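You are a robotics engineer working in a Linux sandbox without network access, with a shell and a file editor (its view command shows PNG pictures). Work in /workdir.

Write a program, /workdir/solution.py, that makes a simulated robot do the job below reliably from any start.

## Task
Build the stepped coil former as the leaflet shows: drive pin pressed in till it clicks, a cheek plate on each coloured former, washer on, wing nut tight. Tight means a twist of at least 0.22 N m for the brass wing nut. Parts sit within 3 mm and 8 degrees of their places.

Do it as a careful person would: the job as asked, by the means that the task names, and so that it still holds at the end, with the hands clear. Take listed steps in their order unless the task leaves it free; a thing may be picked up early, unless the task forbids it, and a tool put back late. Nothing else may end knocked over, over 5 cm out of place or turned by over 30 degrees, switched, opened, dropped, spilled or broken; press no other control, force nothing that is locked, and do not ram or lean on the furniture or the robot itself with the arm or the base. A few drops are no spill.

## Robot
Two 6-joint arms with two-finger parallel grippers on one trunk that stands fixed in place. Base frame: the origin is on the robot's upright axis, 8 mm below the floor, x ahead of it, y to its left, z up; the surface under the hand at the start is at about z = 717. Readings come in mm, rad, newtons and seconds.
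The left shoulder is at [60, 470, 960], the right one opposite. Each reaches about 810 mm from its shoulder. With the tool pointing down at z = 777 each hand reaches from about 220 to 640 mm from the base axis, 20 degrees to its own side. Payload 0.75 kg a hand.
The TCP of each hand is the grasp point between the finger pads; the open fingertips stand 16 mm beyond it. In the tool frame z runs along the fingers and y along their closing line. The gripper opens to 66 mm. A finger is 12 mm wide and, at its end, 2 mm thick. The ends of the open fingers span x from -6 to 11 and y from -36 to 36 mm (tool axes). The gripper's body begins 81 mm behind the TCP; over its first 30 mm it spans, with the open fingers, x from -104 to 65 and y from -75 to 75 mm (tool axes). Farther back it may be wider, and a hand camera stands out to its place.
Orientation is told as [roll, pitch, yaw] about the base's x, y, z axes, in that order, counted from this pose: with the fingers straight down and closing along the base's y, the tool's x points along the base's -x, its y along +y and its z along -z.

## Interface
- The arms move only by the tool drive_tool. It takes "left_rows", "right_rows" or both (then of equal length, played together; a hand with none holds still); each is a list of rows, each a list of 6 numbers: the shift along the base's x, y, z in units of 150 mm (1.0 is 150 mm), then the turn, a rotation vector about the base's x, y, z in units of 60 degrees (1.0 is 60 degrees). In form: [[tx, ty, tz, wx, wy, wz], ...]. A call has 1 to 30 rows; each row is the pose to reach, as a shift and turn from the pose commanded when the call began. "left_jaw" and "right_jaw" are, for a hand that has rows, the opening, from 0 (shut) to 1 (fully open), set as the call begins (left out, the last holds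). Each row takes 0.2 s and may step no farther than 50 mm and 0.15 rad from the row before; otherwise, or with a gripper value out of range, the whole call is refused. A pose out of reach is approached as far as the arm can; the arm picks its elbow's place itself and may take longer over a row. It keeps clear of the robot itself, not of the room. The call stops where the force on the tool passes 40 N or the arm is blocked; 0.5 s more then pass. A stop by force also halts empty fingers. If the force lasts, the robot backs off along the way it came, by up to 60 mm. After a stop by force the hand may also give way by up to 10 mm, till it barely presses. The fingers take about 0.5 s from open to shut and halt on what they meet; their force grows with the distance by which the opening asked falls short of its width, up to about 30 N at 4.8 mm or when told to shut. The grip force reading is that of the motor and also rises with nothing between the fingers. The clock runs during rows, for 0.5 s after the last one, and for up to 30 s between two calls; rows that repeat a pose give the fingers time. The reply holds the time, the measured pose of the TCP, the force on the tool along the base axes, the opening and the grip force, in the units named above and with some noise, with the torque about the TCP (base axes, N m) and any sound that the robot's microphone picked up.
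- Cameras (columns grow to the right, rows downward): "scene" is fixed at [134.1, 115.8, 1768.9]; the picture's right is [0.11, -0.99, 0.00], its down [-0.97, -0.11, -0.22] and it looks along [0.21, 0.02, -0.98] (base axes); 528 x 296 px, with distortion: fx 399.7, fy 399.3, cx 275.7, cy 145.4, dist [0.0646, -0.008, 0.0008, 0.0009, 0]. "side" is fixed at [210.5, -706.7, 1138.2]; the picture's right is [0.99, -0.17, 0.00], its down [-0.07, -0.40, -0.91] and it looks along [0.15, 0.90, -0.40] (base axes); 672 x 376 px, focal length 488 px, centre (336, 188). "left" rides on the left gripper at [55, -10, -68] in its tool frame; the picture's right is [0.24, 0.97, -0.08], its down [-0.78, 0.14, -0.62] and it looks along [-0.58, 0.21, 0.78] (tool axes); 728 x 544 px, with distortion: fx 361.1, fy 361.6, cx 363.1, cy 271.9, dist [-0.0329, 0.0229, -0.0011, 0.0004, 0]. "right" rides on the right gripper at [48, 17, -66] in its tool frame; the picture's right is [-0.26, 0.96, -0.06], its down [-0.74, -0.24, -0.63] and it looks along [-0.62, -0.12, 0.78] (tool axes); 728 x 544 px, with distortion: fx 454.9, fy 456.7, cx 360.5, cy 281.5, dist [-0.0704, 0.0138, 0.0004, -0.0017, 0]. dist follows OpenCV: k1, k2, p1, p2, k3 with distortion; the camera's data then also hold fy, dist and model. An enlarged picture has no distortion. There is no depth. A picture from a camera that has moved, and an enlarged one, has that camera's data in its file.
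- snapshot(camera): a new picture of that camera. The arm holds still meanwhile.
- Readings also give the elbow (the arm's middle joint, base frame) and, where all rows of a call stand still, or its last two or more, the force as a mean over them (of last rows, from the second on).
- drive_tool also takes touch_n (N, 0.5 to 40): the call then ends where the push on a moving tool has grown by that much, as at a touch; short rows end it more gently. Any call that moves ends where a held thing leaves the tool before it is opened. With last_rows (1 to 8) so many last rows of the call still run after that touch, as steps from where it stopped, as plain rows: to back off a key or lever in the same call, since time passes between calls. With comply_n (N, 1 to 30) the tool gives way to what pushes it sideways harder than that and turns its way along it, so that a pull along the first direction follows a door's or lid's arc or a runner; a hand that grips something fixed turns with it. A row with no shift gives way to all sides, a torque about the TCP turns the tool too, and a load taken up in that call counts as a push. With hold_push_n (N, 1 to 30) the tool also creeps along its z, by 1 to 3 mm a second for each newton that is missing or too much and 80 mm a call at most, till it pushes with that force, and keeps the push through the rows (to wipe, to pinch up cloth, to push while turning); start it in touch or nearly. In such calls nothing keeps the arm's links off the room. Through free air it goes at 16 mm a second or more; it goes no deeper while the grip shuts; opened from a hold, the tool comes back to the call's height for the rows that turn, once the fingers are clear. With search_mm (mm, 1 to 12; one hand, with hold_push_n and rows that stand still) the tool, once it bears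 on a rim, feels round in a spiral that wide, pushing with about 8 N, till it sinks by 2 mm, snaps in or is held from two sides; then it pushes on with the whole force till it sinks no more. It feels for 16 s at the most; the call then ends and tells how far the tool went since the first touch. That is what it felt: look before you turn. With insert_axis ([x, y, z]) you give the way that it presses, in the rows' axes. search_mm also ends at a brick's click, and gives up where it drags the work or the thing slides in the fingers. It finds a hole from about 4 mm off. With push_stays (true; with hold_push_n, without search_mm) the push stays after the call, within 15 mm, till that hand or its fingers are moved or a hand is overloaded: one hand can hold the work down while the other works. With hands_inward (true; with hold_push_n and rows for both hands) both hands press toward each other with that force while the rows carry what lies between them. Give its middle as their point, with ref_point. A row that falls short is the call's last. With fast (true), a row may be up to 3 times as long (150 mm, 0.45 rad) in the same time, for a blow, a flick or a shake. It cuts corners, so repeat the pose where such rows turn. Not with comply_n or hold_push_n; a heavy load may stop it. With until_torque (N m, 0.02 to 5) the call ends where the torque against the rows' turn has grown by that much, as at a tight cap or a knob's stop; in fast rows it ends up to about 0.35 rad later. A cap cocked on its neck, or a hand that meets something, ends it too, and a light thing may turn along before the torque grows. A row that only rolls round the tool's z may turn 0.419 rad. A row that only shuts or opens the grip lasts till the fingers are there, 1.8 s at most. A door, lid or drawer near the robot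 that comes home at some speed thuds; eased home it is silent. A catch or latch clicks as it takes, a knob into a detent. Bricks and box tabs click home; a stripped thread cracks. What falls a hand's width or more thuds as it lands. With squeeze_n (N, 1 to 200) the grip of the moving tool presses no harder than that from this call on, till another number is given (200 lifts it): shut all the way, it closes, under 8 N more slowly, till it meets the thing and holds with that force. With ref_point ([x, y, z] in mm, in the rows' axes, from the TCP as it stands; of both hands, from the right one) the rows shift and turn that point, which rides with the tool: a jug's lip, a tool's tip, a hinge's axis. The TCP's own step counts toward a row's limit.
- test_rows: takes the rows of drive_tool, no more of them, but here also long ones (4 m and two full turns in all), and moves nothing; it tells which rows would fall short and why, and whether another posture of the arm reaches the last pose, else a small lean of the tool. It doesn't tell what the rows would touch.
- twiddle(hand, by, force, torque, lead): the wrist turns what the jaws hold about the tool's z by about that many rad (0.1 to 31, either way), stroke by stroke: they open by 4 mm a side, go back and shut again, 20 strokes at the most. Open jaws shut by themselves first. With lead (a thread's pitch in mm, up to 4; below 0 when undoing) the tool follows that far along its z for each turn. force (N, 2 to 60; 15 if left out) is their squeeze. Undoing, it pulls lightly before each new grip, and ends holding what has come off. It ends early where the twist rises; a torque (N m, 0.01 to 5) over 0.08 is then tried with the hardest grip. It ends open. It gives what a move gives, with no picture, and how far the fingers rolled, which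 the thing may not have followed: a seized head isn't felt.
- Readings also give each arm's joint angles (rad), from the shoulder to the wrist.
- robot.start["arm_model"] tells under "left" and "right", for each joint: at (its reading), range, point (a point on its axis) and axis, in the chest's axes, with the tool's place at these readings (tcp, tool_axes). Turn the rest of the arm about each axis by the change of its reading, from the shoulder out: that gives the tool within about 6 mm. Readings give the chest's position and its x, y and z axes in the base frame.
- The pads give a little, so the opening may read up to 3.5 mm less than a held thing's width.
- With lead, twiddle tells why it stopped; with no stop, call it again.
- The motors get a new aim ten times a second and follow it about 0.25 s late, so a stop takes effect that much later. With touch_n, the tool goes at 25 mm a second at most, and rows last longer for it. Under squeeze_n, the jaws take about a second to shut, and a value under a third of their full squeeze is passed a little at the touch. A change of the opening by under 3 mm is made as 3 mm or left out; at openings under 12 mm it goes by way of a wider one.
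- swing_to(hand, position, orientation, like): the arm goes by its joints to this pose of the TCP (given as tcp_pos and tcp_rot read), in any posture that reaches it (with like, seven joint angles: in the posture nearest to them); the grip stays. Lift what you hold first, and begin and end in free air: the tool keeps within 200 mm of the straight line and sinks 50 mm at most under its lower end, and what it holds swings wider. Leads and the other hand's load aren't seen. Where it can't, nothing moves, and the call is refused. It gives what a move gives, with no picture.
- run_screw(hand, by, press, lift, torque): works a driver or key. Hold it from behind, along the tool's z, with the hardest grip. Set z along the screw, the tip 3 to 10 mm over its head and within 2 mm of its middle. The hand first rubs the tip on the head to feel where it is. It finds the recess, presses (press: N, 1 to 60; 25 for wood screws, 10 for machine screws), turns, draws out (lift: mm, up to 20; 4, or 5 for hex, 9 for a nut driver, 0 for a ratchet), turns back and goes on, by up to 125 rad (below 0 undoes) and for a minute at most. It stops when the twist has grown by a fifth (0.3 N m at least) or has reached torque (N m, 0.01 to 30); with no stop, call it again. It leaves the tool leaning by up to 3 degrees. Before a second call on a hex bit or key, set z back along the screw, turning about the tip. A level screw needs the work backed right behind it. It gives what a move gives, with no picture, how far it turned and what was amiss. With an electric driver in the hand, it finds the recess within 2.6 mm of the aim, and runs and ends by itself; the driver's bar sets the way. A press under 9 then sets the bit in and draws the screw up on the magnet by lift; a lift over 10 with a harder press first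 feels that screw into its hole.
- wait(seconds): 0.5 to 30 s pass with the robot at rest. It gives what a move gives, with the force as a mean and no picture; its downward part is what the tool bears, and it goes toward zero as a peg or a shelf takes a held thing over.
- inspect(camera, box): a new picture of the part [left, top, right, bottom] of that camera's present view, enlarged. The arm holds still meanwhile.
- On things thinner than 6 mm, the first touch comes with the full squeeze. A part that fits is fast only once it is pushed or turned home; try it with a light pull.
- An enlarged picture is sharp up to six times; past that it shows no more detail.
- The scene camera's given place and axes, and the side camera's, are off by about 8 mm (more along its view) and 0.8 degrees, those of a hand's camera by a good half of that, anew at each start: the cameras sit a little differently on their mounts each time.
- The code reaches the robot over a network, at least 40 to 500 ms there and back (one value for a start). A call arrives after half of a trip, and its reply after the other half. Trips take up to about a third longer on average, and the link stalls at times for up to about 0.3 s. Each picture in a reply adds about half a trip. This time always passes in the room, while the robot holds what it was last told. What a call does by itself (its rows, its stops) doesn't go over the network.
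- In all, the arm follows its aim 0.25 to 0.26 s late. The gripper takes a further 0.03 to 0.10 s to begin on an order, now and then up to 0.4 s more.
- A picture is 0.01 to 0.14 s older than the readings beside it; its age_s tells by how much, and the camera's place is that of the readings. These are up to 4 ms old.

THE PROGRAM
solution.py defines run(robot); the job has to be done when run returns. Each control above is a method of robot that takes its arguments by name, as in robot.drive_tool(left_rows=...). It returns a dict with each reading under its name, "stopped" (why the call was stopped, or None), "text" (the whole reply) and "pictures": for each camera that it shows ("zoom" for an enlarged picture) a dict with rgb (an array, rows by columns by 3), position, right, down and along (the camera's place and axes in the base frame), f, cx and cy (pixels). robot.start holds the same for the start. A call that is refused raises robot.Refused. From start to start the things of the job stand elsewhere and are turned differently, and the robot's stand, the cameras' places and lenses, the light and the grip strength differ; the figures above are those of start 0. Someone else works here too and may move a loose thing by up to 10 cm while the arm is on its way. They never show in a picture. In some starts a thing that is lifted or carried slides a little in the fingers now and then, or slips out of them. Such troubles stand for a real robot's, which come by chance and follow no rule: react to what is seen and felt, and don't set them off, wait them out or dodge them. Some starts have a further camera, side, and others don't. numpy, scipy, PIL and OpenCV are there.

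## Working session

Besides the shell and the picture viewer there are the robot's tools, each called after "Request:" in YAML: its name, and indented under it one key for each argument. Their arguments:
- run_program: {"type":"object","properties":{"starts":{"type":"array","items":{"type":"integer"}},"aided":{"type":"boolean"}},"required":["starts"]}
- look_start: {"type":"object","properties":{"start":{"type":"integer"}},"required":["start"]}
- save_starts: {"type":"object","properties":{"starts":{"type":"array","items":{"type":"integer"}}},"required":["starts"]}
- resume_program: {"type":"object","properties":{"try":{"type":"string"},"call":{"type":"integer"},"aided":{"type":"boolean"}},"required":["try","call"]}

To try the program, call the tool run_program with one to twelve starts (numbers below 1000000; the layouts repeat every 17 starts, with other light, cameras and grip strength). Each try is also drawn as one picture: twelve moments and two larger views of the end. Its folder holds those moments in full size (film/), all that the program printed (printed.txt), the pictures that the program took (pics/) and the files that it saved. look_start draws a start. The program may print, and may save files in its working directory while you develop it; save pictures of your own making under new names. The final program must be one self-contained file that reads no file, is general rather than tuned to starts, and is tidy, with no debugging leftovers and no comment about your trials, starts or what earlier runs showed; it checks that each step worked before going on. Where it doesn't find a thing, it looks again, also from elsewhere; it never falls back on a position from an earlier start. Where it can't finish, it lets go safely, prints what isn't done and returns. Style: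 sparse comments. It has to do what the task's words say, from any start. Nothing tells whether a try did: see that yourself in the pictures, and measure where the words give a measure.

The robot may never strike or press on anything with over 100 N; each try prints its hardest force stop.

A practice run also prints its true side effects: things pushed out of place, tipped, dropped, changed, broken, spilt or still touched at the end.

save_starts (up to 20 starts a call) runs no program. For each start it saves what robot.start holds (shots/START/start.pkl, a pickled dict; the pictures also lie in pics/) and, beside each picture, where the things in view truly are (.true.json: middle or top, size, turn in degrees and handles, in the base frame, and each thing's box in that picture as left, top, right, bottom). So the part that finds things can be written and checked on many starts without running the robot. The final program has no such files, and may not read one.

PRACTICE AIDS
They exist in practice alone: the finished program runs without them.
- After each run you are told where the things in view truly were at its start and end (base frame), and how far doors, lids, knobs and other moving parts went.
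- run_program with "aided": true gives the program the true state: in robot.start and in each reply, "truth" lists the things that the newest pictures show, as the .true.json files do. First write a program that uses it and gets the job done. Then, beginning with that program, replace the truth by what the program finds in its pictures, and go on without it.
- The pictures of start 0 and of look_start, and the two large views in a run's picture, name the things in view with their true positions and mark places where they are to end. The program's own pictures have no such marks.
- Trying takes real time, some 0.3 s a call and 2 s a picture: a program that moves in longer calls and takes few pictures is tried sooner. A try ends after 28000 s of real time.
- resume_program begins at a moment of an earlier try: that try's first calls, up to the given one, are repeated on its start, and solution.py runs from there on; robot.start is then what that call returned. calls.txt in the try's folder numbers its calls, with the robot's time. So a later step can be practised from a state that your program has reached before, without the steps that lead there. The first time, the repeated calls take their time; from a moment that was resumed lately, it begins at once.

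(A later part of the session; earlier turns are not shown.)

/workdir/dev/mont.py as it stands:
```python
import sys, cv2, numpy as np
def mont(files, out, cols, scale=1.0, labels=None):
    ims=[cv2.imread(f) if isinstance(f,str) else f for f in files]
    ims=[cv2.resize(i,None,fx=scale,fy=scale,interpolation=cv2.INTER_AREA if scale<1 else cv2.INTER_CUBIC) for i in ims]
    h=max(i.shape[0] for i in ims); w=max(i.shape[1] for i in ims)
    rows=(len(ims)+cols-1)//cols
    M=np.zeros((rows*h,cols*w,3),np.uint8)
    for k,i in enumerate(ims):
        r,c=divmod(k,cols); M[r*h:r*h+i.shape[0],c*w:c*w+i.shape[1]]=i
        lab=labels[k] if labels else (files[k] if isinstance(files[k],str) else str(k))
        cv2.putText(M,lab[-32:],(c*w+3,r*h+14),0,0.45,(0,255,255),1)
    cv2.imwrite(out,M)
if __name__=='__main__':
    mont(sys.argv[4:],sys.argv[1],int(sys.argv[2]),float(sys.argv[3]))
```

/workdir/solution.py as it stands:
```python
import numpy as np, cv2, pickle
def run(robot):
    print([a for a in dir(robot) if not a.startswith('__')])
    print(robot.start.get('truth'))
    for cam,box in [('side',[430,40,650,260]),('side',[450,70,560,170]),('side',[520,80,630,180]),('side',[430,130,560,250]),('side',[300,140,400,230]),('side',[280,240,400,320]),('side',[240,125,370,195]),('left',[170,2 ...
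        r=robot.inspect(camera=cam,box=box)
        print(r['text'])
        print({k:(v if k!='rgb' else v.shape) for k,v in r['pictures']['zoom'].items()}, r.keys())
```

View /workdir/v/m1.png

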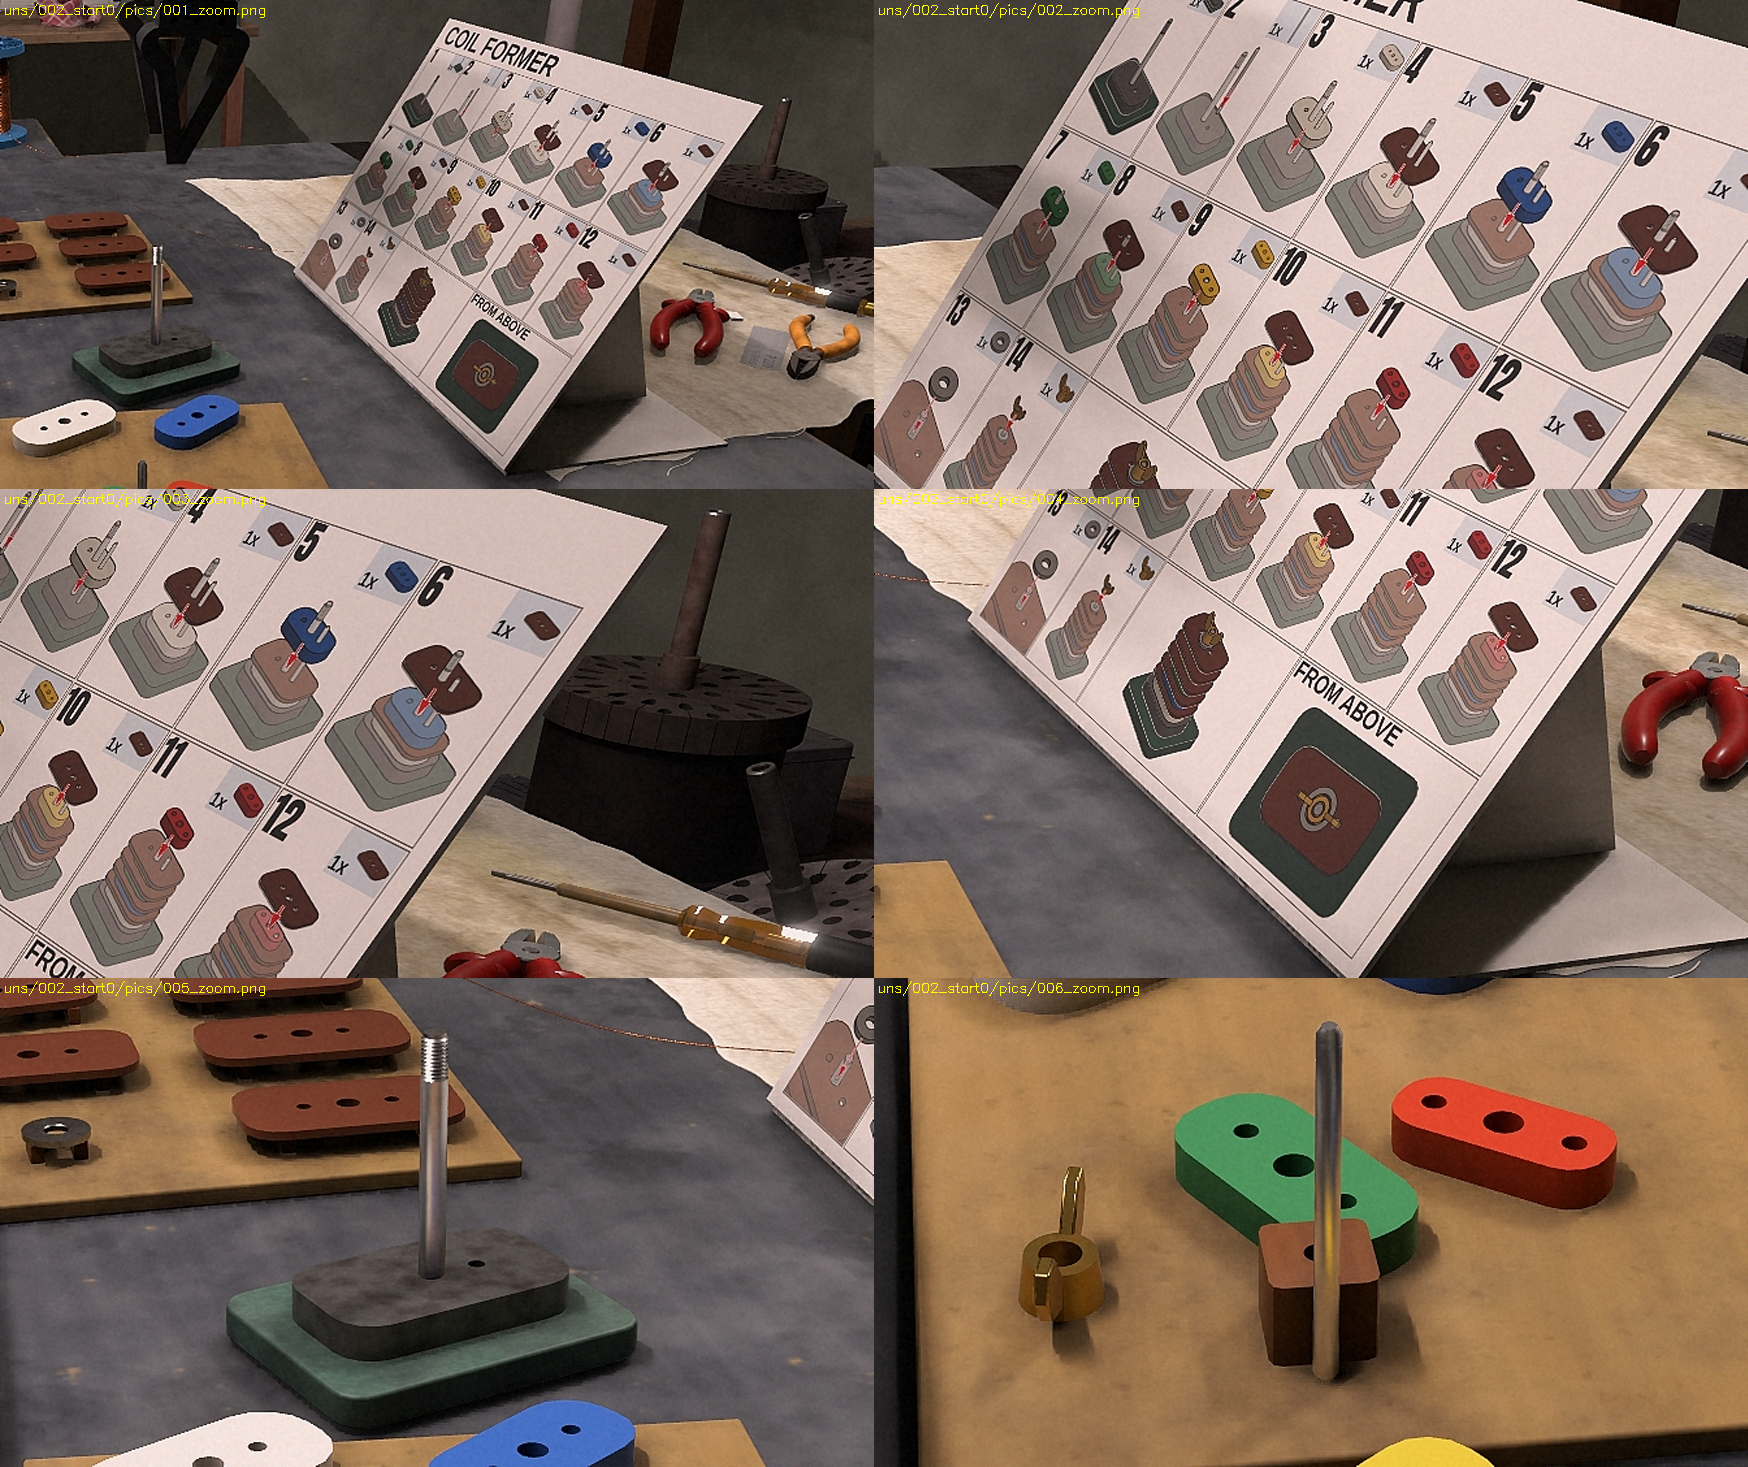

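View /workdir/v/m2.png

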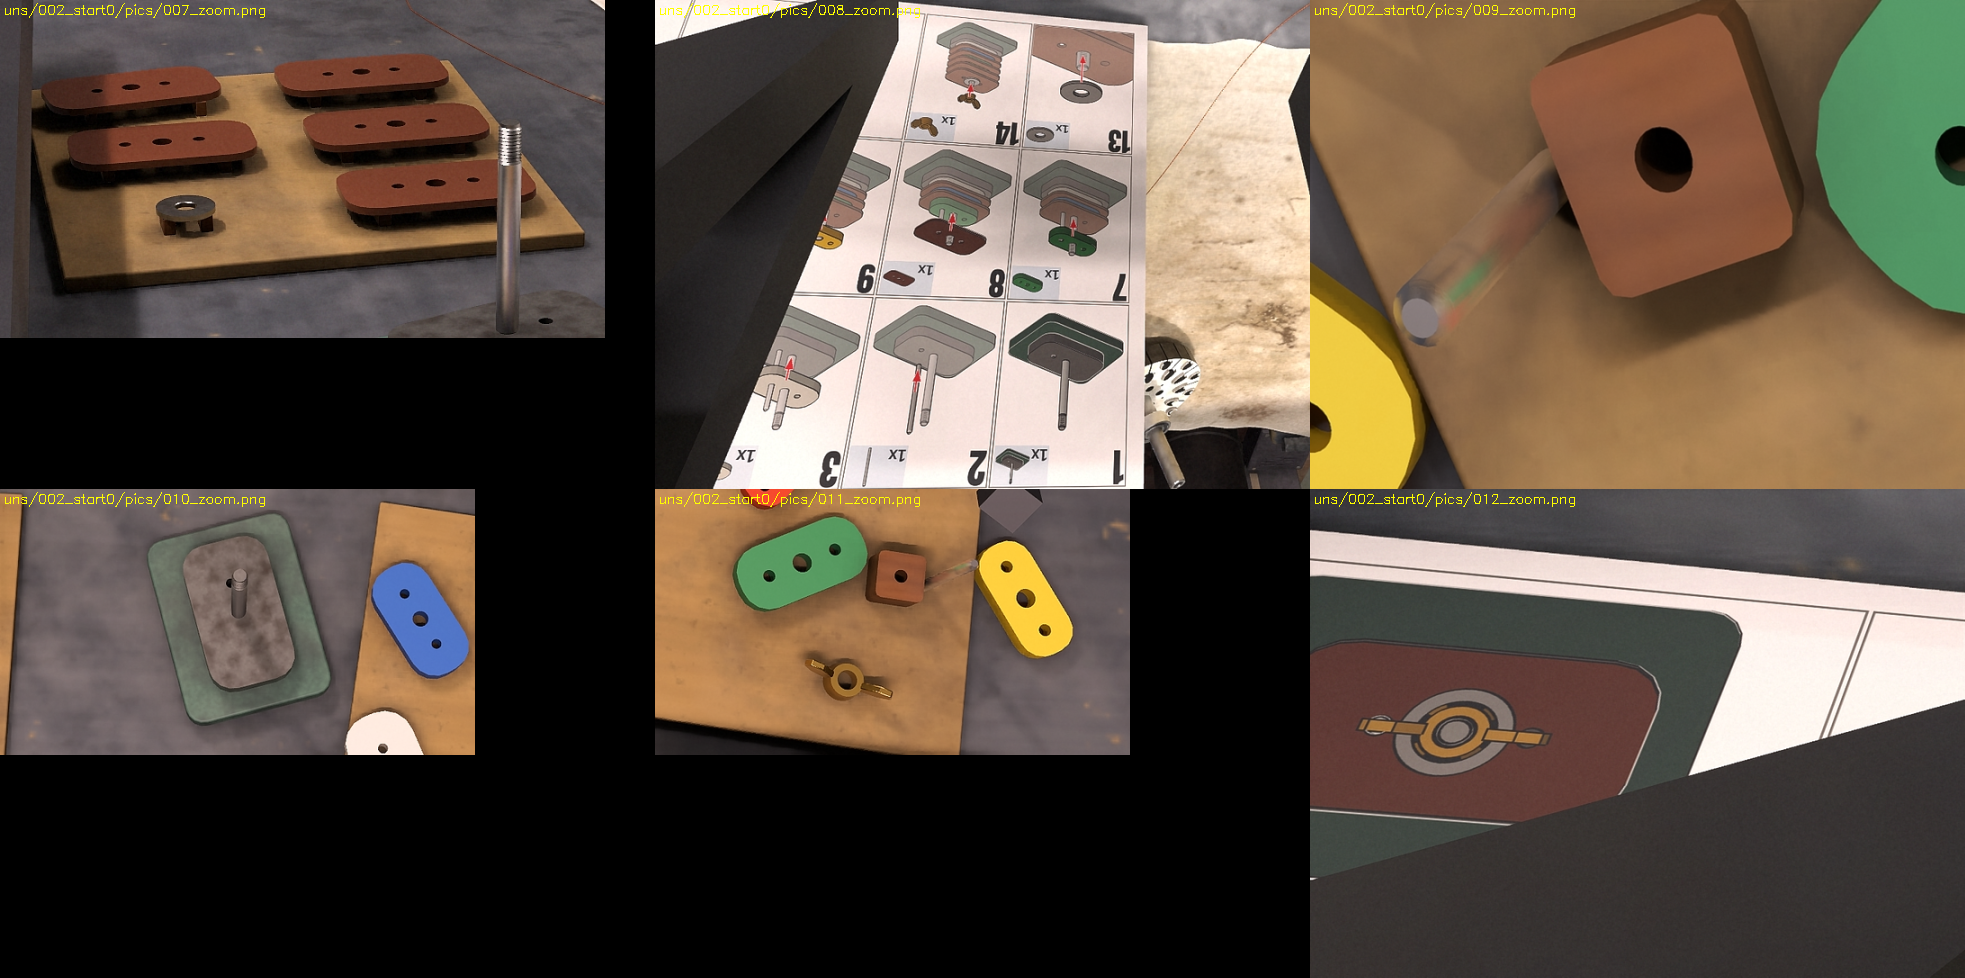

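```bash
cd /workdir; cat > dev/base.py <<'E'
import numpy as np, cv2, pickle, time
from scipy.spatial.transform import Rotation as Rot
np.set_printoptions(precision=2,suppress=True,linewidth=200)
T0=np.diag([-1.,1,-1])
def RZ(a): return Rot.from_euler('z',a).as_matrix()
class Arm:
    def __init__(s,robot,h):
        s.robot=robot; s.h=h; s.upd(robot.start); s.cp=s.p.copy(); s.cR=s.R.copy()
    def upd(s,r):
        s.r=r
        s.p=np.array(r[s.h+'_tcp_pos']); s.R=Rot.from_euler('xyz',r[s.h+'_tcp_rot']).as_matrix()@T0
    def go(s,p,R=None,jaw=None,step=30,hold=0,**kw):
        p=np.array(p,float); R=s.cR if R is None else R
        d=p-s.cp; w=Rot.from_matrix(R@s.cR.T).as_rotvec()
        n=int(max(1,np.ceil(np.linalg.norm(d)/step),np.ceil(np.linalg.norm(w)/0.14)))
        rows=[list(map(float,np.r_[d*k/n/150,w*k/n/(np.pi/3)])) for k in range(1,n+1)]
        rows+=[rows[-1]]*hold
        kw[s.h+'_rows']=rows
        if jaw is not None: kw[s.h+'_jaw']=jaw
        r=s.robot.drive_tool(**kw); s.upd(r); s.cp=p; s.cR=R
        return r
    def err(s): return s.p-s.cp, np.degrees(Rot.from_matrix(s.R@s.cR.T).as_rotvec())
E
cat dev/base.py > solution.py; cat >> solution.py <<'E'
def run(robot):
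    L=Arm(robot,'left'); R=Arm(robot,'right')
    t=time.time()
    r=L.go([280,410,900],T0); print(r['text'],list(r.get('pictures',[])),time.time()-t)
    print(L.err())
    for k in range(3):
        r=L.go(L.cp); print(L.err())
    for d in [(1,0,0)]*6+[(-1,0,0)]*8+[(0,1,0)]*6+[(0,-1,0)]*8+[(0,0,1)]*8+[(0,0,-1)]*8:
        r=L.go(L.cp+d); print(d,L.p,*L.err(),r['left_force'],r['left_joint angles'],r['clock'],round(time.time()-t,1))
    r=robot.snapshot(camera='left'); print(r['text'])
    r=R.go([300,-100,880],T0)
    r=robot.snapshot(camera='right')
    r=R.go([300,-100,880],T0,jaw=0.5);print(r['text'])
    r=robot.snapshot(camera='right')
    r=R.go([300,-100,880],T0,jaw=0);print(r['text'])
    r=robot.snapshot(camera='right')
    r=robot.inspect(camera='side',box=[240,60,440,200])
    r=R.go([300,-100,880],RZ(1.57)@T0,jaw=0.3);print(r['text'])
    r=robot.inspect(camera='side',box=[240,60,440,200])
    r=robot.snapshot(camera='side')
    print(robot.test_rows(right_rows=[[0,0,0,0,0,1],[0,0,0,0,0,2],[0,0,0,0,0,3],[4,0,0,0,0,3]])['text'])
E
```

```text
(no output)
```

Request:
run_program:
  starts: [0]

```text
start 0: the program ran to its end; ended at 50 s after 60 calls; force stops 0; side effects: none; picture: runs/003_start0/film.png
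truly, at the start (base frame, mm): mandrel foot middle [371.0, 133.0, 777.0], turned 21.0 degrees; white former middle [279.0, 23.0, 731.0], turned -151.0 degrees; brown cheek plate middle [357.0, 507.0, 737.0], turned 4.0 degrees; blue former middle [382.0, 17.0, 731.0], turned -143.0 degrees; brown cheek plate middle [364.0, 417.0, 737.0], turned 4.0 degrees; green former middle [308.0, -109.0, 731.0], turned -61.0 degrees; brown cheek plate middle [371.0, 326.0, 737.0], turned 4.0 degrees; yellow former middle [305.0, -230.0, 723.0], turned -146.0 degrees; brown cheek plate middle [228.0, 499.0, 737.0], turned 12.0 degrees; red former middle [362.0, -98.0, 731.0], turned 142.0 degrees; brown cheek plate middle [241.0, 407.0, 737.0], turned -176.0 degrees; wide washer middle [248.0, 317.0, 736.0], turned 92.0 degrees; drive pin middle [305.0, -175.0, 770.0], turned 123.0 degrees; brass wing nut middle [249.0, -136.0, 736.0], turned 75.0 degrees; former board middle [337.0, -76.0, 732.0], turned -92.0 degrees; cheek board middle [303.0, 412.0, 726.0], turned -86.0 degrees
truly, at the end (base frame, mm): mandrel foot middle [371.0, 133.0, 777.0], turned 21.0 degrees; white former middle [279.0, 23.0, 731.0], turned -151.0 degrees; brown cheek plate middle [357.0, 507.0, 737.0], turned 4.0 degrees; blue former middle [382.0, 17.0, 731.0], turned -143.0 degrees; brown cheek plate middle [364.0, 417.0, 737.0], turned 4.0 degrees; green former middle [308.0, -109.0, 731.0], turned -61.0 degrees; brown cheek plate middle [371.0, 326.0, 737.0], turned 4.0 degrees; yellow former middle [305.0, -230.0, 723.0], turned -146.0 degrees; brown cheek plate middle [228.0, 499.0, 737.0], turned 12.0 degrees; red former middle [362.0, -98.0, 731.0], turned 142.0 degrees; brown cheek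 plate middle [241.0, 407.0, 737.0], turned -176.0 degrees; wide washer middle [248.0, 317.0, 736.0], turned 92.0 degrees; drive pin middle [305.0, -175.0, 770.0], turned 123.0 degrees; brass wing nut middle [249.0, -136.0, 736.0], turned 75.0 degrees; former board middle [337.0, -76.0, 732.0], turned -92.0 degrees; cheek board middle [303.0, 412.0, 726.0], turned -86.0 degrees
left_tcp_rot: [-0.005, -0.012, 0.002]
left_force: [1.1, 0.6, 1.4]
left_mean force: [0.11, -0.14, 1.81]
left_ft_torque: [0.03, 0.09, 0.03]
left_width: 66.1
left_grasp_force: 0.0
left_joint angles: [0.272, -0.302, 0.0, 2.424, 0.003, 1.007, 0.272]
left_elbow: [28.9, 479.0, 1264.0]
right_tcp_pos: [300.1, -101.1, 883.4]
right_tcp_rot: [0.007, -0.004, -0.002]
right_force: [0.0, 0.3, 1.8]
right_mean force: [0.59, 0.54, 1.77]
right_ft_torque: [-0.04, 0.04, 0.04]
right_width: 33.0
right_grasp_force: 0.1
right_joint angles: [0.993, 0.389, 0.0, 1.635, 0.0, 1.108, 0.995]
right_elbow: [152.0, -327.9, 1215.0]
right joints allow a turn about the tool's z of: [1.92, -4.014]
chest position: [-0.0, -0.0, 960.2]
chest axes: [[1.0, 0.0, 0.0], [0.0, 1.0, 0.0], [0.0, 0.0, 1.0]]
clock: 46.2
left_tcp_pos: [277.6, 408.5, 907.1]
left_tcp_rot: [-0.005, -0.012, 0.002]
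left_force: [-0.5, -0.4, 1.8]
left_mean force: [0.27, 0.06, 1.77]
left_ft_torque: [0.03, 0.02, -0.02]
left_width: 66.1
left_grasp_force: 0.1
left_joint angles: [0.272, -0.302, 0.0, 2.424, 0.003, 1.007, 0.272]
left_elbow: [28.9, 479.0, 1264.0]
right_tcp_pos: [300.1, -101.1, 883.4]
right_tcp_rot: [0.007, -0.004, -0.004]
right_force: [-0.1, -1.8, 1.5]
right_mean force: [0.09, -0.61, 0.95]
right_ft_torque: [0.08, 0.01, 0.04]
right_width: 0.0
right_grasp_force: 23.5
right_joint angles: [0.993, 0.389, 0.0, 1.635, 0.0, 1.108, 0.995]
right_elbow: [152.0, -327.9, 1215.0]
right joints allow a turn about the tool's z of: [1.92, -4.014]
chest position: [-0.0, -0.0, 960.2]
chest axes: [[1.0, 0.0, 0.0], [0.0, 1.0, 0.0], [0.0, 0.0, 1.0]]
clock: 49.6
left_tcp_pos: [277.5, 408.5, 907.1]
left_tcp_rot: [-0.005, -0.012, 0.002]
left_force: [-0.4, 0.3, 2.5]
left_ft_torque: [0.05, 0.07, 0.06]
left_width: 66.1
left_grasp_force: 0.1
left_joint angles: [0.272, -0.302, 0.0, 2.424, 0.003, 1.007, 0.272]
left_elbow: [28.9, 479.0, 1264.0]
right_tcp_pos: [296.1, -102.7, 881.3]
right_tcp_rot: [0.029, 0.007, 1.571]
right_force: [-4.1, -5.0, 0.1]
right_ft_torque: [0.04, -0.05, -0.05]
right_width: 19.9
right_grasp_force: 0.0
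right_joint angles: [0.99, 0.4, 0.0, 1.627, 0.023, 1.136, -0.592]
right_elbow: [154.0, -326.0, 1213.2]
right joints allow a turn about the tool's z of: [3.665, -2.443]
chest position: [-0.0, -0.0, 960.2]
chest axes: [[1.0, 0.0, 0.0], [0.0, 1.0, 0.0], [0.0, 0.0, 1.0]]
right hand would fall short: row 3, 4 (row 3: joint 6 at its end (1 is at the shoulder); short by 2.0 mm and 0.628 rad; no clear posture reaches the last pose from here)
```

```bash
cd /workdir; d=$(ls -d runs/* | tail -1); cat $d/printed.txt | cut -c1-220; ls $d/pics | grep png
```

```text
clock: 2.2
left_tcp_pos: [279.7, 408.6, 908.0]
left_tcp_rot: [-0.004, -0.003, 0.0]
left_force: [3.6, -2.2, -0.9]
left_ft_torque: [0.03, 0.01, 0.04]
left_width: 66.1
left_grasp_force: 0.1
left_joint angles: [0.272, -0.29, 0.0, 2.41, 0.002, 1.016, 0.269]
left_elbow: [32.9, 478.0, 1265.1]
right_tcp_pos: [331.2, -120.4, 999.5]
right_tcp_rot: [-0.018, 0.014, 0.003]
right_force: [1.3, 0.9, 1.6]
right_ft_torque: [-0.07, 0.04, 0.01]
right_width: 66.1
right_grasp_force: 0.0
right_joint angles: [0.911, 0.311, 0.0, 1.356, 0.002, 1.497, 0.906]
right_elbow: [150.8, -353.0, 1227.0]
left joints allow a turn about the tool's z of: [3.316, -2.793]
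chest position: [-0.0, -0.0, 960.2]
chest axes: [[1.0, 0.0, 0.0], [0.0, 1.0, 0.0], [0.0, 0.0, 1.0]] [] 1.2547800540924072
(array([-0.3, -1.4,  8. ]), array([-0.23, -0.17, -0.  ]))
(array([-1.1, -1.3,  7.4]), array([-0.23, -0.17, -0.  ]))
(array([-1.1, -1.3,  7.4]), array([-0.23, -0.17, -0.  ]))
(array([-1.1, -1.3,  7.4]), array([-0.23, -0.17, -0.  ]))
(1, 0, 0) [279.9 408.4 907.1] [-1.1 -1.6  7.1] [-0.17 -0.52 -0.12] [1.3, -1.0, 1.2] [0.271, -0.291, 0.0, 2.414, 0.002, 1.009, 0.269] 5.6 3.1
(1, 0, 0) [280.2 409.4 907.4] [-1.8 -0.6  7.4] [-0.29 -0.63 -0.  ] [-0.7, -0.5, 1.1] [0.267, -0.291, 0.0, 2.414, 0.002, 1.009, 0.264] 6.5 3.7
(1, 0, 0) [281.1 409.6 906.9] [-1.9 -0.4  6.9] [-0.29 -0.69 -0.  ] [-0.4, -2.2, 1.9] [0.265, -0.29, 0.0, 2.414, 0.002, 1.005, 0.264] 7.4 4.1
(1, 0, 0) [281.3 409.5 906.1] [-2.7 -0.5  6.1] [-0.29 -0.57 -0.  ] [0.0, -0.2, 1.5] [0.265, -0.284, 0.0, 2.414, 0.002, 1.002, 0.264] 8.2 4.6
(1, 0, 0) [281.2 410.  905.4] [-3.8  0.   5.4] [-0.17 -0.4  -0.12] [-1.8, -0.9, 0.4] [0.264, -0.281, 0.0, 2.414, 0.002, 1.002, 0.26] 9.0 5.1
(1, 0, 0) [281.  410.  904.7] [-5.   0.   4.7] [-0.23 -0.17 -0.11] [-2.8, -0.4, -0.1] [0.264, -0.279, 0.0, 2.414, 0.002, 1.002, 0.26] 9.9 5.5
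(-1, 0, 0) [281.  410.  904.7] [-4.   0.   4.7] [-0.23 -0.17 -0.11] [-2.6, -0.1, 0.4] [0.264, -0.279, 0.0, 2.414, 0.002, 1.002, 0.26] 10.7 6.0
(-1, 0, 0) [281.  409.9 904.7] [-3.  -0.1  4.7] [-0.23 -0.17 -0.11] [-0.9, -0.1, -0.8] [0.264, -0.279, 0.0, 2.414, 0.002, 1.002, 0.26] 11.6 6.6
(-1, 0, 0) [281.4 409.8 904.7] [-1.6 -0.2  4.7] [-0.23 -0.29 -0.12] [1.5, -1.4, 0.9] [0.264, -0.279, 0.0, 2.414, 0.002, 1.0, 0.26] 12.4 7.0
(-1, 0, 0) [281.4 409.8 904.7] [-0.6 -0.2  4.7] [-0.23 -0.29 -0.12] [2.1, -0.3, 1.0] [0.264, -0.279, 0.0, 2.414, 0.002, 1.0, 0.26] 13.2 7.5
(-1, 0, 0) [279.8 410.3 904.2] [-1.2  0.3  4.2] [-0.23 -0.29 -0.12] [4.2, -0.8, 0.6] [0.264, -0.283, 0.0, 2.419, 0.002, 1.0, 0.26] 14.1 8.0
(-1, 0, 0) [279.8 410.3 904.1] [-0.2  0.3  4.1] [-0.23 -0.29 -0.12] [3.4, -1.6, 0.3] [0.264, -0.283, 0.0, 2.419, 0.002, 1.0, 0.26] 14.9 8.4
(-1, 0, 0) [279.4 410.4 904.7] [0.4 0.4 4.7] [-0.17 -0.4  -0.12] [4.8, -0.5, -1.1] [0.264, -0.288, 0.0, 2.421, 0.002, 1.002, 0.262] 15.7 8.9
(-1, 0, 0) [278.3 410.4 904.9] [0.3 0.4 4.9] [-0.17 -0.4  -0.12] [4.6, -0.7, 0.5] [0.264, -0.291, 0.0, 2.424, 0.002, 1.002, 0.262] 16.6 9.3
(0, 1, 0) [278.1 410.5 905.3] [ 0.1 -0.5  5.3] [-0.17 -0.4  -0.12] [4.4, -1.2, -0.6] [0.264, -0.293, 0.0, 2.424, 0.002, 1.004, 0.262] 17.4 9.9
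(0, 1, 0) [277.8 410.5 905.2] [-0.2 -1.5  5.2] [-0.17 -0.4  -0.12] [4.4, -1.2, -0.2] [0.264, -0.293, 0.0, 2.424, 0.002, 1.004, 0.262] 18.2 10.4
(0, 1, 0) [277.  411.8 905. ] [-1.  -1.2  5. ] [-0.17 -0.29 -0.12] [3.6, -2.3, 0.0] [0.26, -0.295, 0.0, 2.428, 0.002, 1.004, 0.257] 19.1 10.8
(0, 1, 0) [277.3 412.4 905. ] [-0.7 -1.6  5. ] [-0.17 -0.29 -0.12] [3.5, -2.7, 0.2] [0.257, -0.295, 0.0, 2.428, 0.002, 1.004, 0.253] 19.9 11.2
(0, 1, 0) [277.5 413.4 904.8] [-0.5 -1.6  4.8] [-0.17 -0.29 -0.12] [3.9, -1.7, -0.6] [0.253, -0.295, 0.0, 2.428, 0.003, 1.004, 0.25] 20.8 11.7
(0, 1, 0) [277.6 414.8 904.7] [-0.4 -1.2  4.7] [-0.17 -0.29 -0.12] [3.9, -1.7, 0.8] [0.246, -0.295, 0.0, 2.428, 0.003, 1.004, 0.243] 21.6 12.1
(0, -1, 0) [277.3 414.8 904.7] [-0.7 -0.2  4.7] [-0.17 -0.29 -0.12] [3.7, -1.2, 0.5] [0.246, -0.297, 0.0, 2.429, 0.003, 1.004, 0.243] 22.4 12.7
(0, -1, 0) [277.3 414.8 904.7] [-0.7  0.8  4.7] [-0.17 -0.29 -0.  ] [2.5, 0.1, 0.3] [0.246, -0.297, 0.0, 2.429, 0.003, 1.004, 0.244] 23.3 13.1
(0, -1, 0) [277.3 414.6 904.7] [-0.7  1.6  4.7] [-0.17 -0.29  0.11] [1.3, 0.5, 0.1] [0.248, -0.297, 0.0, 2.429, 0.003, 1.004, 0.246] 24.1 13.6
(0, -1, 0) [277.2 414.4 904.7] [-0.8  2.4  4.7] [-0.17 -0.29  0.11] [1.1, 1.0, -1.9] [0.248, -0.297, 0.0, 2.429, 0.003, 1.004, 0.248] 25.0 14.0
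(0, -1, 0) [276.7 413.2 904.7] [-1.3  2.2  4.7] [-0.17 -0.29  0.11] [0.6, 0.9, -0.6] [0.255, -0.297, 0.0, 2.429, 0.003, 1.004, 0.253] 25.8 14.5
(0, -1, 0) [276.7 413.2 904.7] [-1.3  3.2  4.7] [-0.17 -0.29  0.11] [0.4, -0.3, -0.8] [0.255, -0.297, 0.0, 2.429, 0.003, 1.004, 0.253] 26.6 14.9
(0, -1, 0) [276.5 411.5 904.7] [-1.5  2.5  4.7] [-0.17 -0.29  0.11] [1.0, 1.1, -0.3] [0.262, -0.297, 0.0, 2.429, 0.003, 1.004, 0.262] 27.5 15.5
(0, -1, 0) [276.  409.7 904.8] [-2.   1.7  4.8] [-0.17 -0.29  0.11] [1.1, 0.8, -1.3] [0.267, -0.297, 0.0, 2.429, 0.003, 1.004, 0.267] 28.4 15.9
(0, 0, 1) [276.  409.8 904.8] [-2.   1.8  3.8] [-0.17 -0.29  0.11] [0.2, -0.9, -1.2] [0.267, -0.297, 0.0, 2.429, 0.003, 1.004, 0.267] 29.2 16.3
(0, 0, 1) [275.2 410.6 904.5] [-2.8  2.6  2.5] [-0.11 -0.11  0.11] [0.4, 0.2, -1.2] [0.267, -0.297, 0.0, 2.429, 0.003, 1.007, 0.267] 30.0 16.7
(0, 0, 1) [274.6 410.7 904.8] [-3.4  2.7  1.8] [-0.11  0.11  0.11] [1.5, 0.4, -2.3] [0.267, -0.297, 0.0, 2.429, 0.003, 1.012, 0.269] 30.9 17.2
(0, 0, 1) [273.7 410.5 905.1] [-4.3  2.5  1.1] [-0.    0.34  0.11] [-0.1, 1.8, -2.3] [0.269, -0.298, 0.0, 2.429, 0.003, 1.016, 0.269] 31.7 17.6
(0, 0, 1) [273.6 410.7 905.7] [-4.4  2.7  0.7] [-0.    0.4   0.11] [0.0, 1.0, -2.8] [0.269, -0.3, 0.0, 2.428, 0.003, 1.021, 0.269] 32.5 18.2
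(0, 0, 1) [272.9 410.6 906.7] [-5.1  2.6  0.7] [-0.    0.4   0.11] [-0.7, 1.9, -3.9] [0.269, -0.304, 0.0, 2.428, 0.003, 1.025, 0.269] 33.4 18.6
(0, 0, 1) [273.5 410.6 907.8] [-4.5  2.6  0.8] [-0.    0.4   0.11] [-1.1, 0.4, -3.0] [0.269, -0.304, 0.0, 2.424, 0.003, 1.028, 0.269] 34.2 19.0
(0, 0, 1) [273.  410.7 908.5] [-5.   2.7  0.5] [-0.    0.4   0.11] [0.2, 1.1, -3.3] [0.269, -0.307, 0.0, 2.424, 0.003, 1.033, 0.269] 35.1 19.4
(0, 0, -1) [273.  410.7 908.5] [-5.   2.7  1.5] [-0.    0.4   0.11] [-0.2, 0.8, -3.0] [0.269, -0.307, 0.0, 2.424, 0.003, 1.033, 0.269] 35.9 19.8
(0, 0, -1) [273.3 410.6 908.5] [-4.7  2.6  2.5] [-0.    0.29  0.11] [0.1, 0.6, -2.7] [0.269, -0.307, 0.0, 2.424, 0.003, 1.031, 0.269] 36.7 20.3
(0, 0, -1) [275.1 410.1 908.5] [-2.9  2.1  3.5] [-0.23 -0.11  0.11] [0.0, 0.5, 0.0] [0.269, -0.307, 0.0, 2.424, 0.003, 1.023, 0.269] 37.6 20.8
(0, 0, -1) [275.1 410.1 908.5] [-2.9  2.1  4.5] [-0.23 -0.23  0.11] [-0.5, 1.1, 0.9] [0.269, -0.307, 0.0, 2.424, 0.003, 1.023, 0.269] 38.4 21.2
(0, 0, -1) [276.2 408.8 908.4] [-1.8  0.8  5.4] [-0.29 -0.63  0.11] [0.0, 1.4, 1.2] [0.272, -0.307, 0.0, 2.424, 0.003, 1.014, 0.272] 39.2 21.7
(0, 0, -1) [277.1 408.8 908.1] [-0.9  0.8  6.1] [-0.29 -0.69  0.11] [-0.4, 0.9, 1.9] [0.272, -0.305, 0.0, 2.424, 0.003, 1.011, 0.272] 40.1 22.1
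(0, 0, -1) [277.1 408.7 907.7] [-0.9  0.7  6.7] [-0.29 -0.69  0.11] [0.6, 1.5, 1.1] [0.272, -0.304, 0.0, 2.424, 0.003, 1.009, 0.272] 40.9 22.5
(0, 0, -1) [277.5 408.5 907.1] [-0.5  0.5  7.1] [-0.29 -0.69  0.11] [0.5, 0.3, 2.0] [0.272, -0.302, 0.0, 2.424, 0.003, 1.007, 0.272] 41.8 22.9
taken
clock: 44.9
left_tcp_pos: [277.6, 408.5, 907.1]
left_tcp_rot: [-0.005, -0.012, 0.002]
left_force: [1.1, 0.6, 1.4]
left_mean force: [0.11, -0.14, 1.81]
left_ft_torque: [0.03, 0.09, 0.03]
left_width: 66.1
left_grasp_force: 0.0
left_joint angles: [0.272, -0.302, 0.0, 2.424, 0.003, 1.007, 0.272]
left_elbow: [28.9, 479.0, 1264.0]
right_tcp_pos: [300.1, -101.1, 883.4]
right_tcp_rot: [0.007, -0.004, -0.002]
right_force: [0.0, 0.3, 1.8]
right_mean force: [0.59, 0.54, 1.77]
right_ft_torque: [-0.04, 0.04, 0.04]
right_width: 33.0
right_grasp_force: 0.1
right_joint angles: [0.993, 0.389, 0.0, 1.635, 0.0, 1.108, 0.995]
right_elbow: [152.0, -327.9, 1215.0]
right joints allow a turn about the tool's z of: [1.92, -4.014]
chest position: [-0.0, -0.0, 960.2]
chest axes: [[1.0, 0.0, 0.0], [0.0, 1.0, 0.0], [0.0, 0.0, 1.0]]
clock: 46.2
left_tcp_pos: [277.6, 408.5, 907.1]
left_tcp_rot: [-0.005, -0.012, 0.002]
left_force: [-0.5, -0.4, 1.8]
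left_mean force: [0.27, 0.06, 1.77]
left_ft_torque: [0.03, 0.02, -0.02]
left_width: 66.1
left_grasp_force: 0.1
left_joint angles: [0.272, -0.302, 0.0, 2.424, 0.003, 1.007, 0.272]
left_elbow: [28.9, 479.0, 1264.0]
right_tcp_pos: [300.1, -101.1, 883.4]
right_tcp_rot: [0.007, -0.004, -0.004]
right_force: [-0.1, -1.8, 1.5]
right_mean force: [0.09, -0.61, 0.95]
right_ft_torque: [0.08, 0.01, 0.04]
right_width: 0.0
right_grasp_force: 23.5
right_joint angles: [0.993, 0.389, 0.0, 1.635, 0.0, 1.108, 0.995]
right_elbow: [152.0, -327.9, 1215.0]
right joints allow a turn about the tool's z of: [1.92, -4.014]
chest position: [-0.0, -0.0, 960.2]
chest axes: [[1.0, 0.0, 0.0], [0.0, 1.0, 0.0], [0.0, 0.0, 1.0]]
clock: 49.6
left_tcp_pos: [277.5, 408.5, 907.1]
left_tcp_rot: [-0.005, -0.012, 0.002]
left_force: [-0.4, 0.3, 2.5]
left_ft_torque: [0.05, 0.07, 0.06]
left_width: 66.1
left_grasp_force: 0.1
left_joint angles: [0.272, -0.302, 0.0, 2.424, 0.003, 1.007, 0.272]
left_elbow: [28.9, 479.0, 1264.0]
right_tcp_pos: [296.1, -102.7, 881.3]
right_tcp_rot: [0.029, 0.007, 1.571]
right_force: [-4.1, -5.0, 0.1]
right_ft_torque: [0.04, -0.05, -0.05]
right_width: 19.9
right_grasp_force: 0.0
right_joint angles: [0.99, 0.4, 0.0, 1.627, 0.023, 1.136, -0.592]
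right_elbow: [154.0, -326.0, 1213.2]
right joints allow a turn about the tool's z of: [3.665, -2.443]
chest position: [-0.0, -0.0, 960.2]
chest axes: [[1.0, 0.0, 0.0], [0.0, 1.0, 0.0], [0.0, 0.0, 1.0]]
right hand would fall short: row 3, 4 (row 3: joint 6 at its end (1 is at the shoulder); short by 2.0 mm and 0.628 rad; no clear posture reaches the last pose from here)
000_left.png
000_right.png
000_scene.png
000_side.png
057_left.png
059_right.png
061_right.png
063_right.png
064_zoom.png
067_zoom.png
068_side.png
```

```bash
cd /workdir; d=$(ls -d runs/* | tail -1); python3 dev/mont.py v/m1.png 3 0.9 $d/pics/0{57,59,61,63,64,67}*.png
```

```text
(no output)
```

View /workdir/v/m1.png

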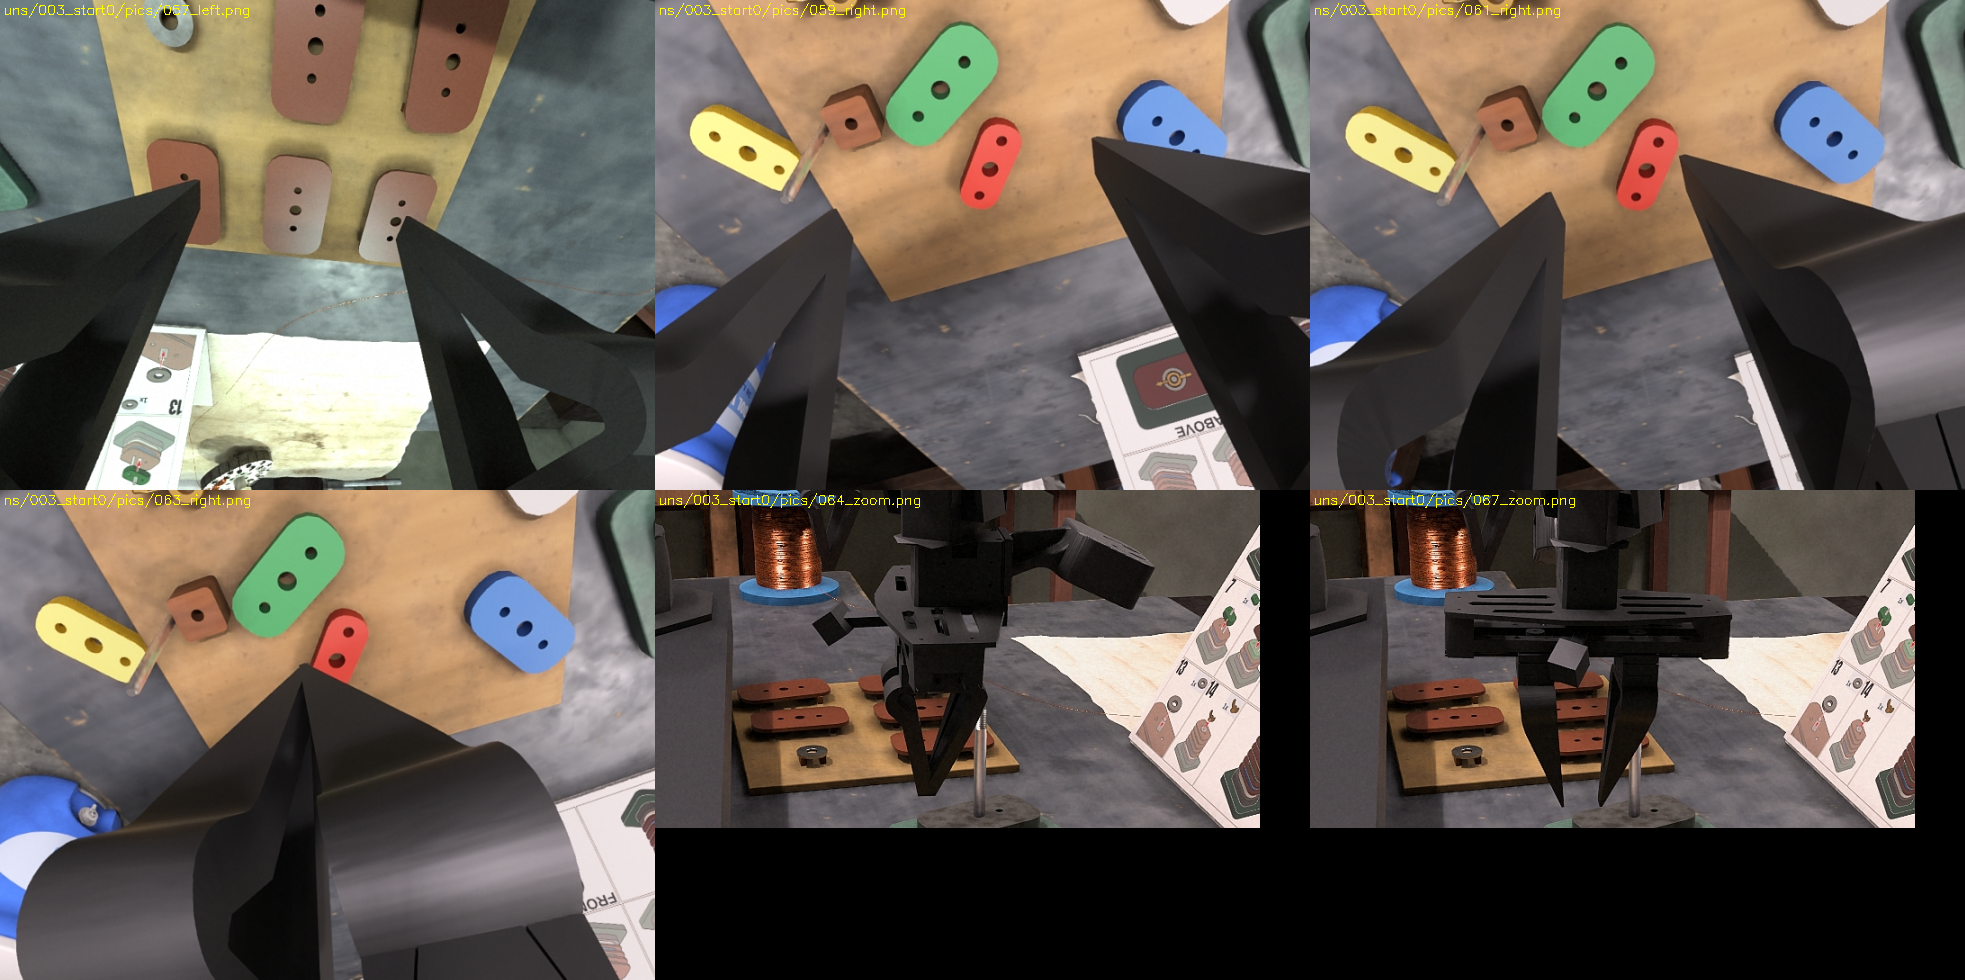

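```bash
cd /workdir; cat >> dev/base.py <<'E'
def proj(c,P):
    P=np.atleast_2d(P)-c['position']; z=P@c['along']; x=P@c['right']/z; y=P@c['down']/z
    d=c.get('dist',np.zeros(5)); r2=x*x+y*y; k=1+d[0]*r2+d[1]*r2*r2
    return np.c_[c['f']*x*k+c['cx'],c.get('fy',c['f'])*y*k+c['cy']]
class Rec:
    def __init__(s,robot): s.robot=robot; s.log=[]; s.mount={}
    def camnow(s,a):
        st=s.robot.start; c=dict(st['pictures'][a.h]); R0=Rot.from_euler('xyz',st[a.h+'_tcp_rot']).as_matrix()@T0
        M=a.R@R0.T
        c['position']=a.p+M@(c['position']-st[a.h+'_tcp_pos'])
        for k in('right','down','along'): c[k]=M@c[k]
        return c
    def keep(s,tag,a,pic):
        s.log.append(dict(tag=tag,h=a.h,pic=pic,p=a.p,R=a.R,cp=a.cp,cR=a.cR,r={k:v for k,v in a.r.items() if k not in('pictures','text')}))
    def snap(s,a,tag): s.keep(tag,a,s.robot.snapshot(camera=a.h)['pictures'][a.h])
    def zoom(s,a,P,rad,tag,cam=None):
        c=s.camnow(a) if cam is None else s.robot.start['pictures'][cam]
        H,W=c['rgb'].shape[:2]
        u=proj(c,P)[0]; r=c['f']*rad/((np.array(P)-c['position'])@c['along'])
        box=[int(max(0,u[0]-r)),int(max(0,u[1]-r)),int(min(W,u[0]+r)),int(min(H,u[1]+r))]
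        try: s.keep(tag,a,s.robot.inspect(camera=cam or a.h,box=box)['pictures']['zoom'])
        except s.robot.Refused as e: print('refused',tag,box,e)
    def save(s): pickle.dump(dict(log=s.log,start=s.robot.start),open('rec.pkl','wb'))
E
cat dev/base.py > solution.py; cat >> solution.py <<'E'
def run(robot):
    L=Arm(robot,'left'); R=Arm(robot,'right'); rec=Rec(robot)
    tr=robot.start['truth']; T={t['name']:t for t in tr}
    m=np.array(T['mandrel foot']['centre']); z0=T['mandrel foot']['foot_top_z'][0]
    L.go([300,480,1000],T0); R.go([300,-400,1000],T0)
    rec.zoom(L,m,90,'scene_m','scene')
    rec.zoom(L,m,70,'side_m','side')
    rec.zoom(L,m+[0,0,50],20,'side_top','side')
    rec.zoom(L,T['brass wing nut']['centre'],30,'side_nut','side')
    rng=np.random.default_rng(0)
    for a,home in((R,[300,-400,1000]),(L,[300,480,1000])):
        names=['white former','blue former','green former','yellow former','red former','brass wing nut','drive pin'] if a is R else ['brown cheek plate','wide washer']
        for n in names:
            c=np.array(T[n]['centre'])
            for dx in(15,-25):
                a.go([c[0]+dx,c[1],z0+(135 if a is R else 80)],T0,hold=2)
                rec.zoom(a,c,max(T[n]['size'])*0.5+20,n)
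        for j in(1,0.5,0.1):
            a.go(a.cp,jaw=j,hold=3)
            rec.zoom(a,a.p+a.R@[0,0,10],j*33+10,'fing')
        a.go([a.cp[0],a.cp[1],z0+170],jaw=1)
        p0=np.array([m[0],m[1],z0+160])
        ds=[(0,0,0),(20,0,0),(0,0,0),(-20,0,0),(-40,0,0),(-20,0,0),(0,0,0),(0,20,0),(0,40,0),(0,20,0),(0,0,0),(0,-20,0),(0,-40,0),(0,-20,0),(0,0,0),(0,0,40),(0,0,80),(0,0,40),(0,0,0)]
        for d in ds:
            a.go(p0+d+[-10,0,0],T0,hold=2); rec.zoom(a,[m[0],m[1],z0+25],95,'mand')
        for yaw in(0.6,1.2,0.6,0,-0.6,-1.2,-0.6,0):
            a.go(p0,RZ(yaw)@T0,hold=2); rec.zoom(a,[m[0],m[1],z0+25],95,'mand')
        rec.zoom(a,[m[0],m[1],z0+118],18,'top')
        a.go(p0+[-60,0,-10],Rot.from_euler('y',-0.5).as_matrix()@T0,hold=2); rec.zoom(a,[m[0],m[1],z0+45],95,'mand')
        rec.zoom(a,[m[0],m[1],z0+118],18,'top')
        a.go(p0+[-60,0,30],T0)
        a.go(home,T0)
    rec.save()
E
```

```text
(no output)
```

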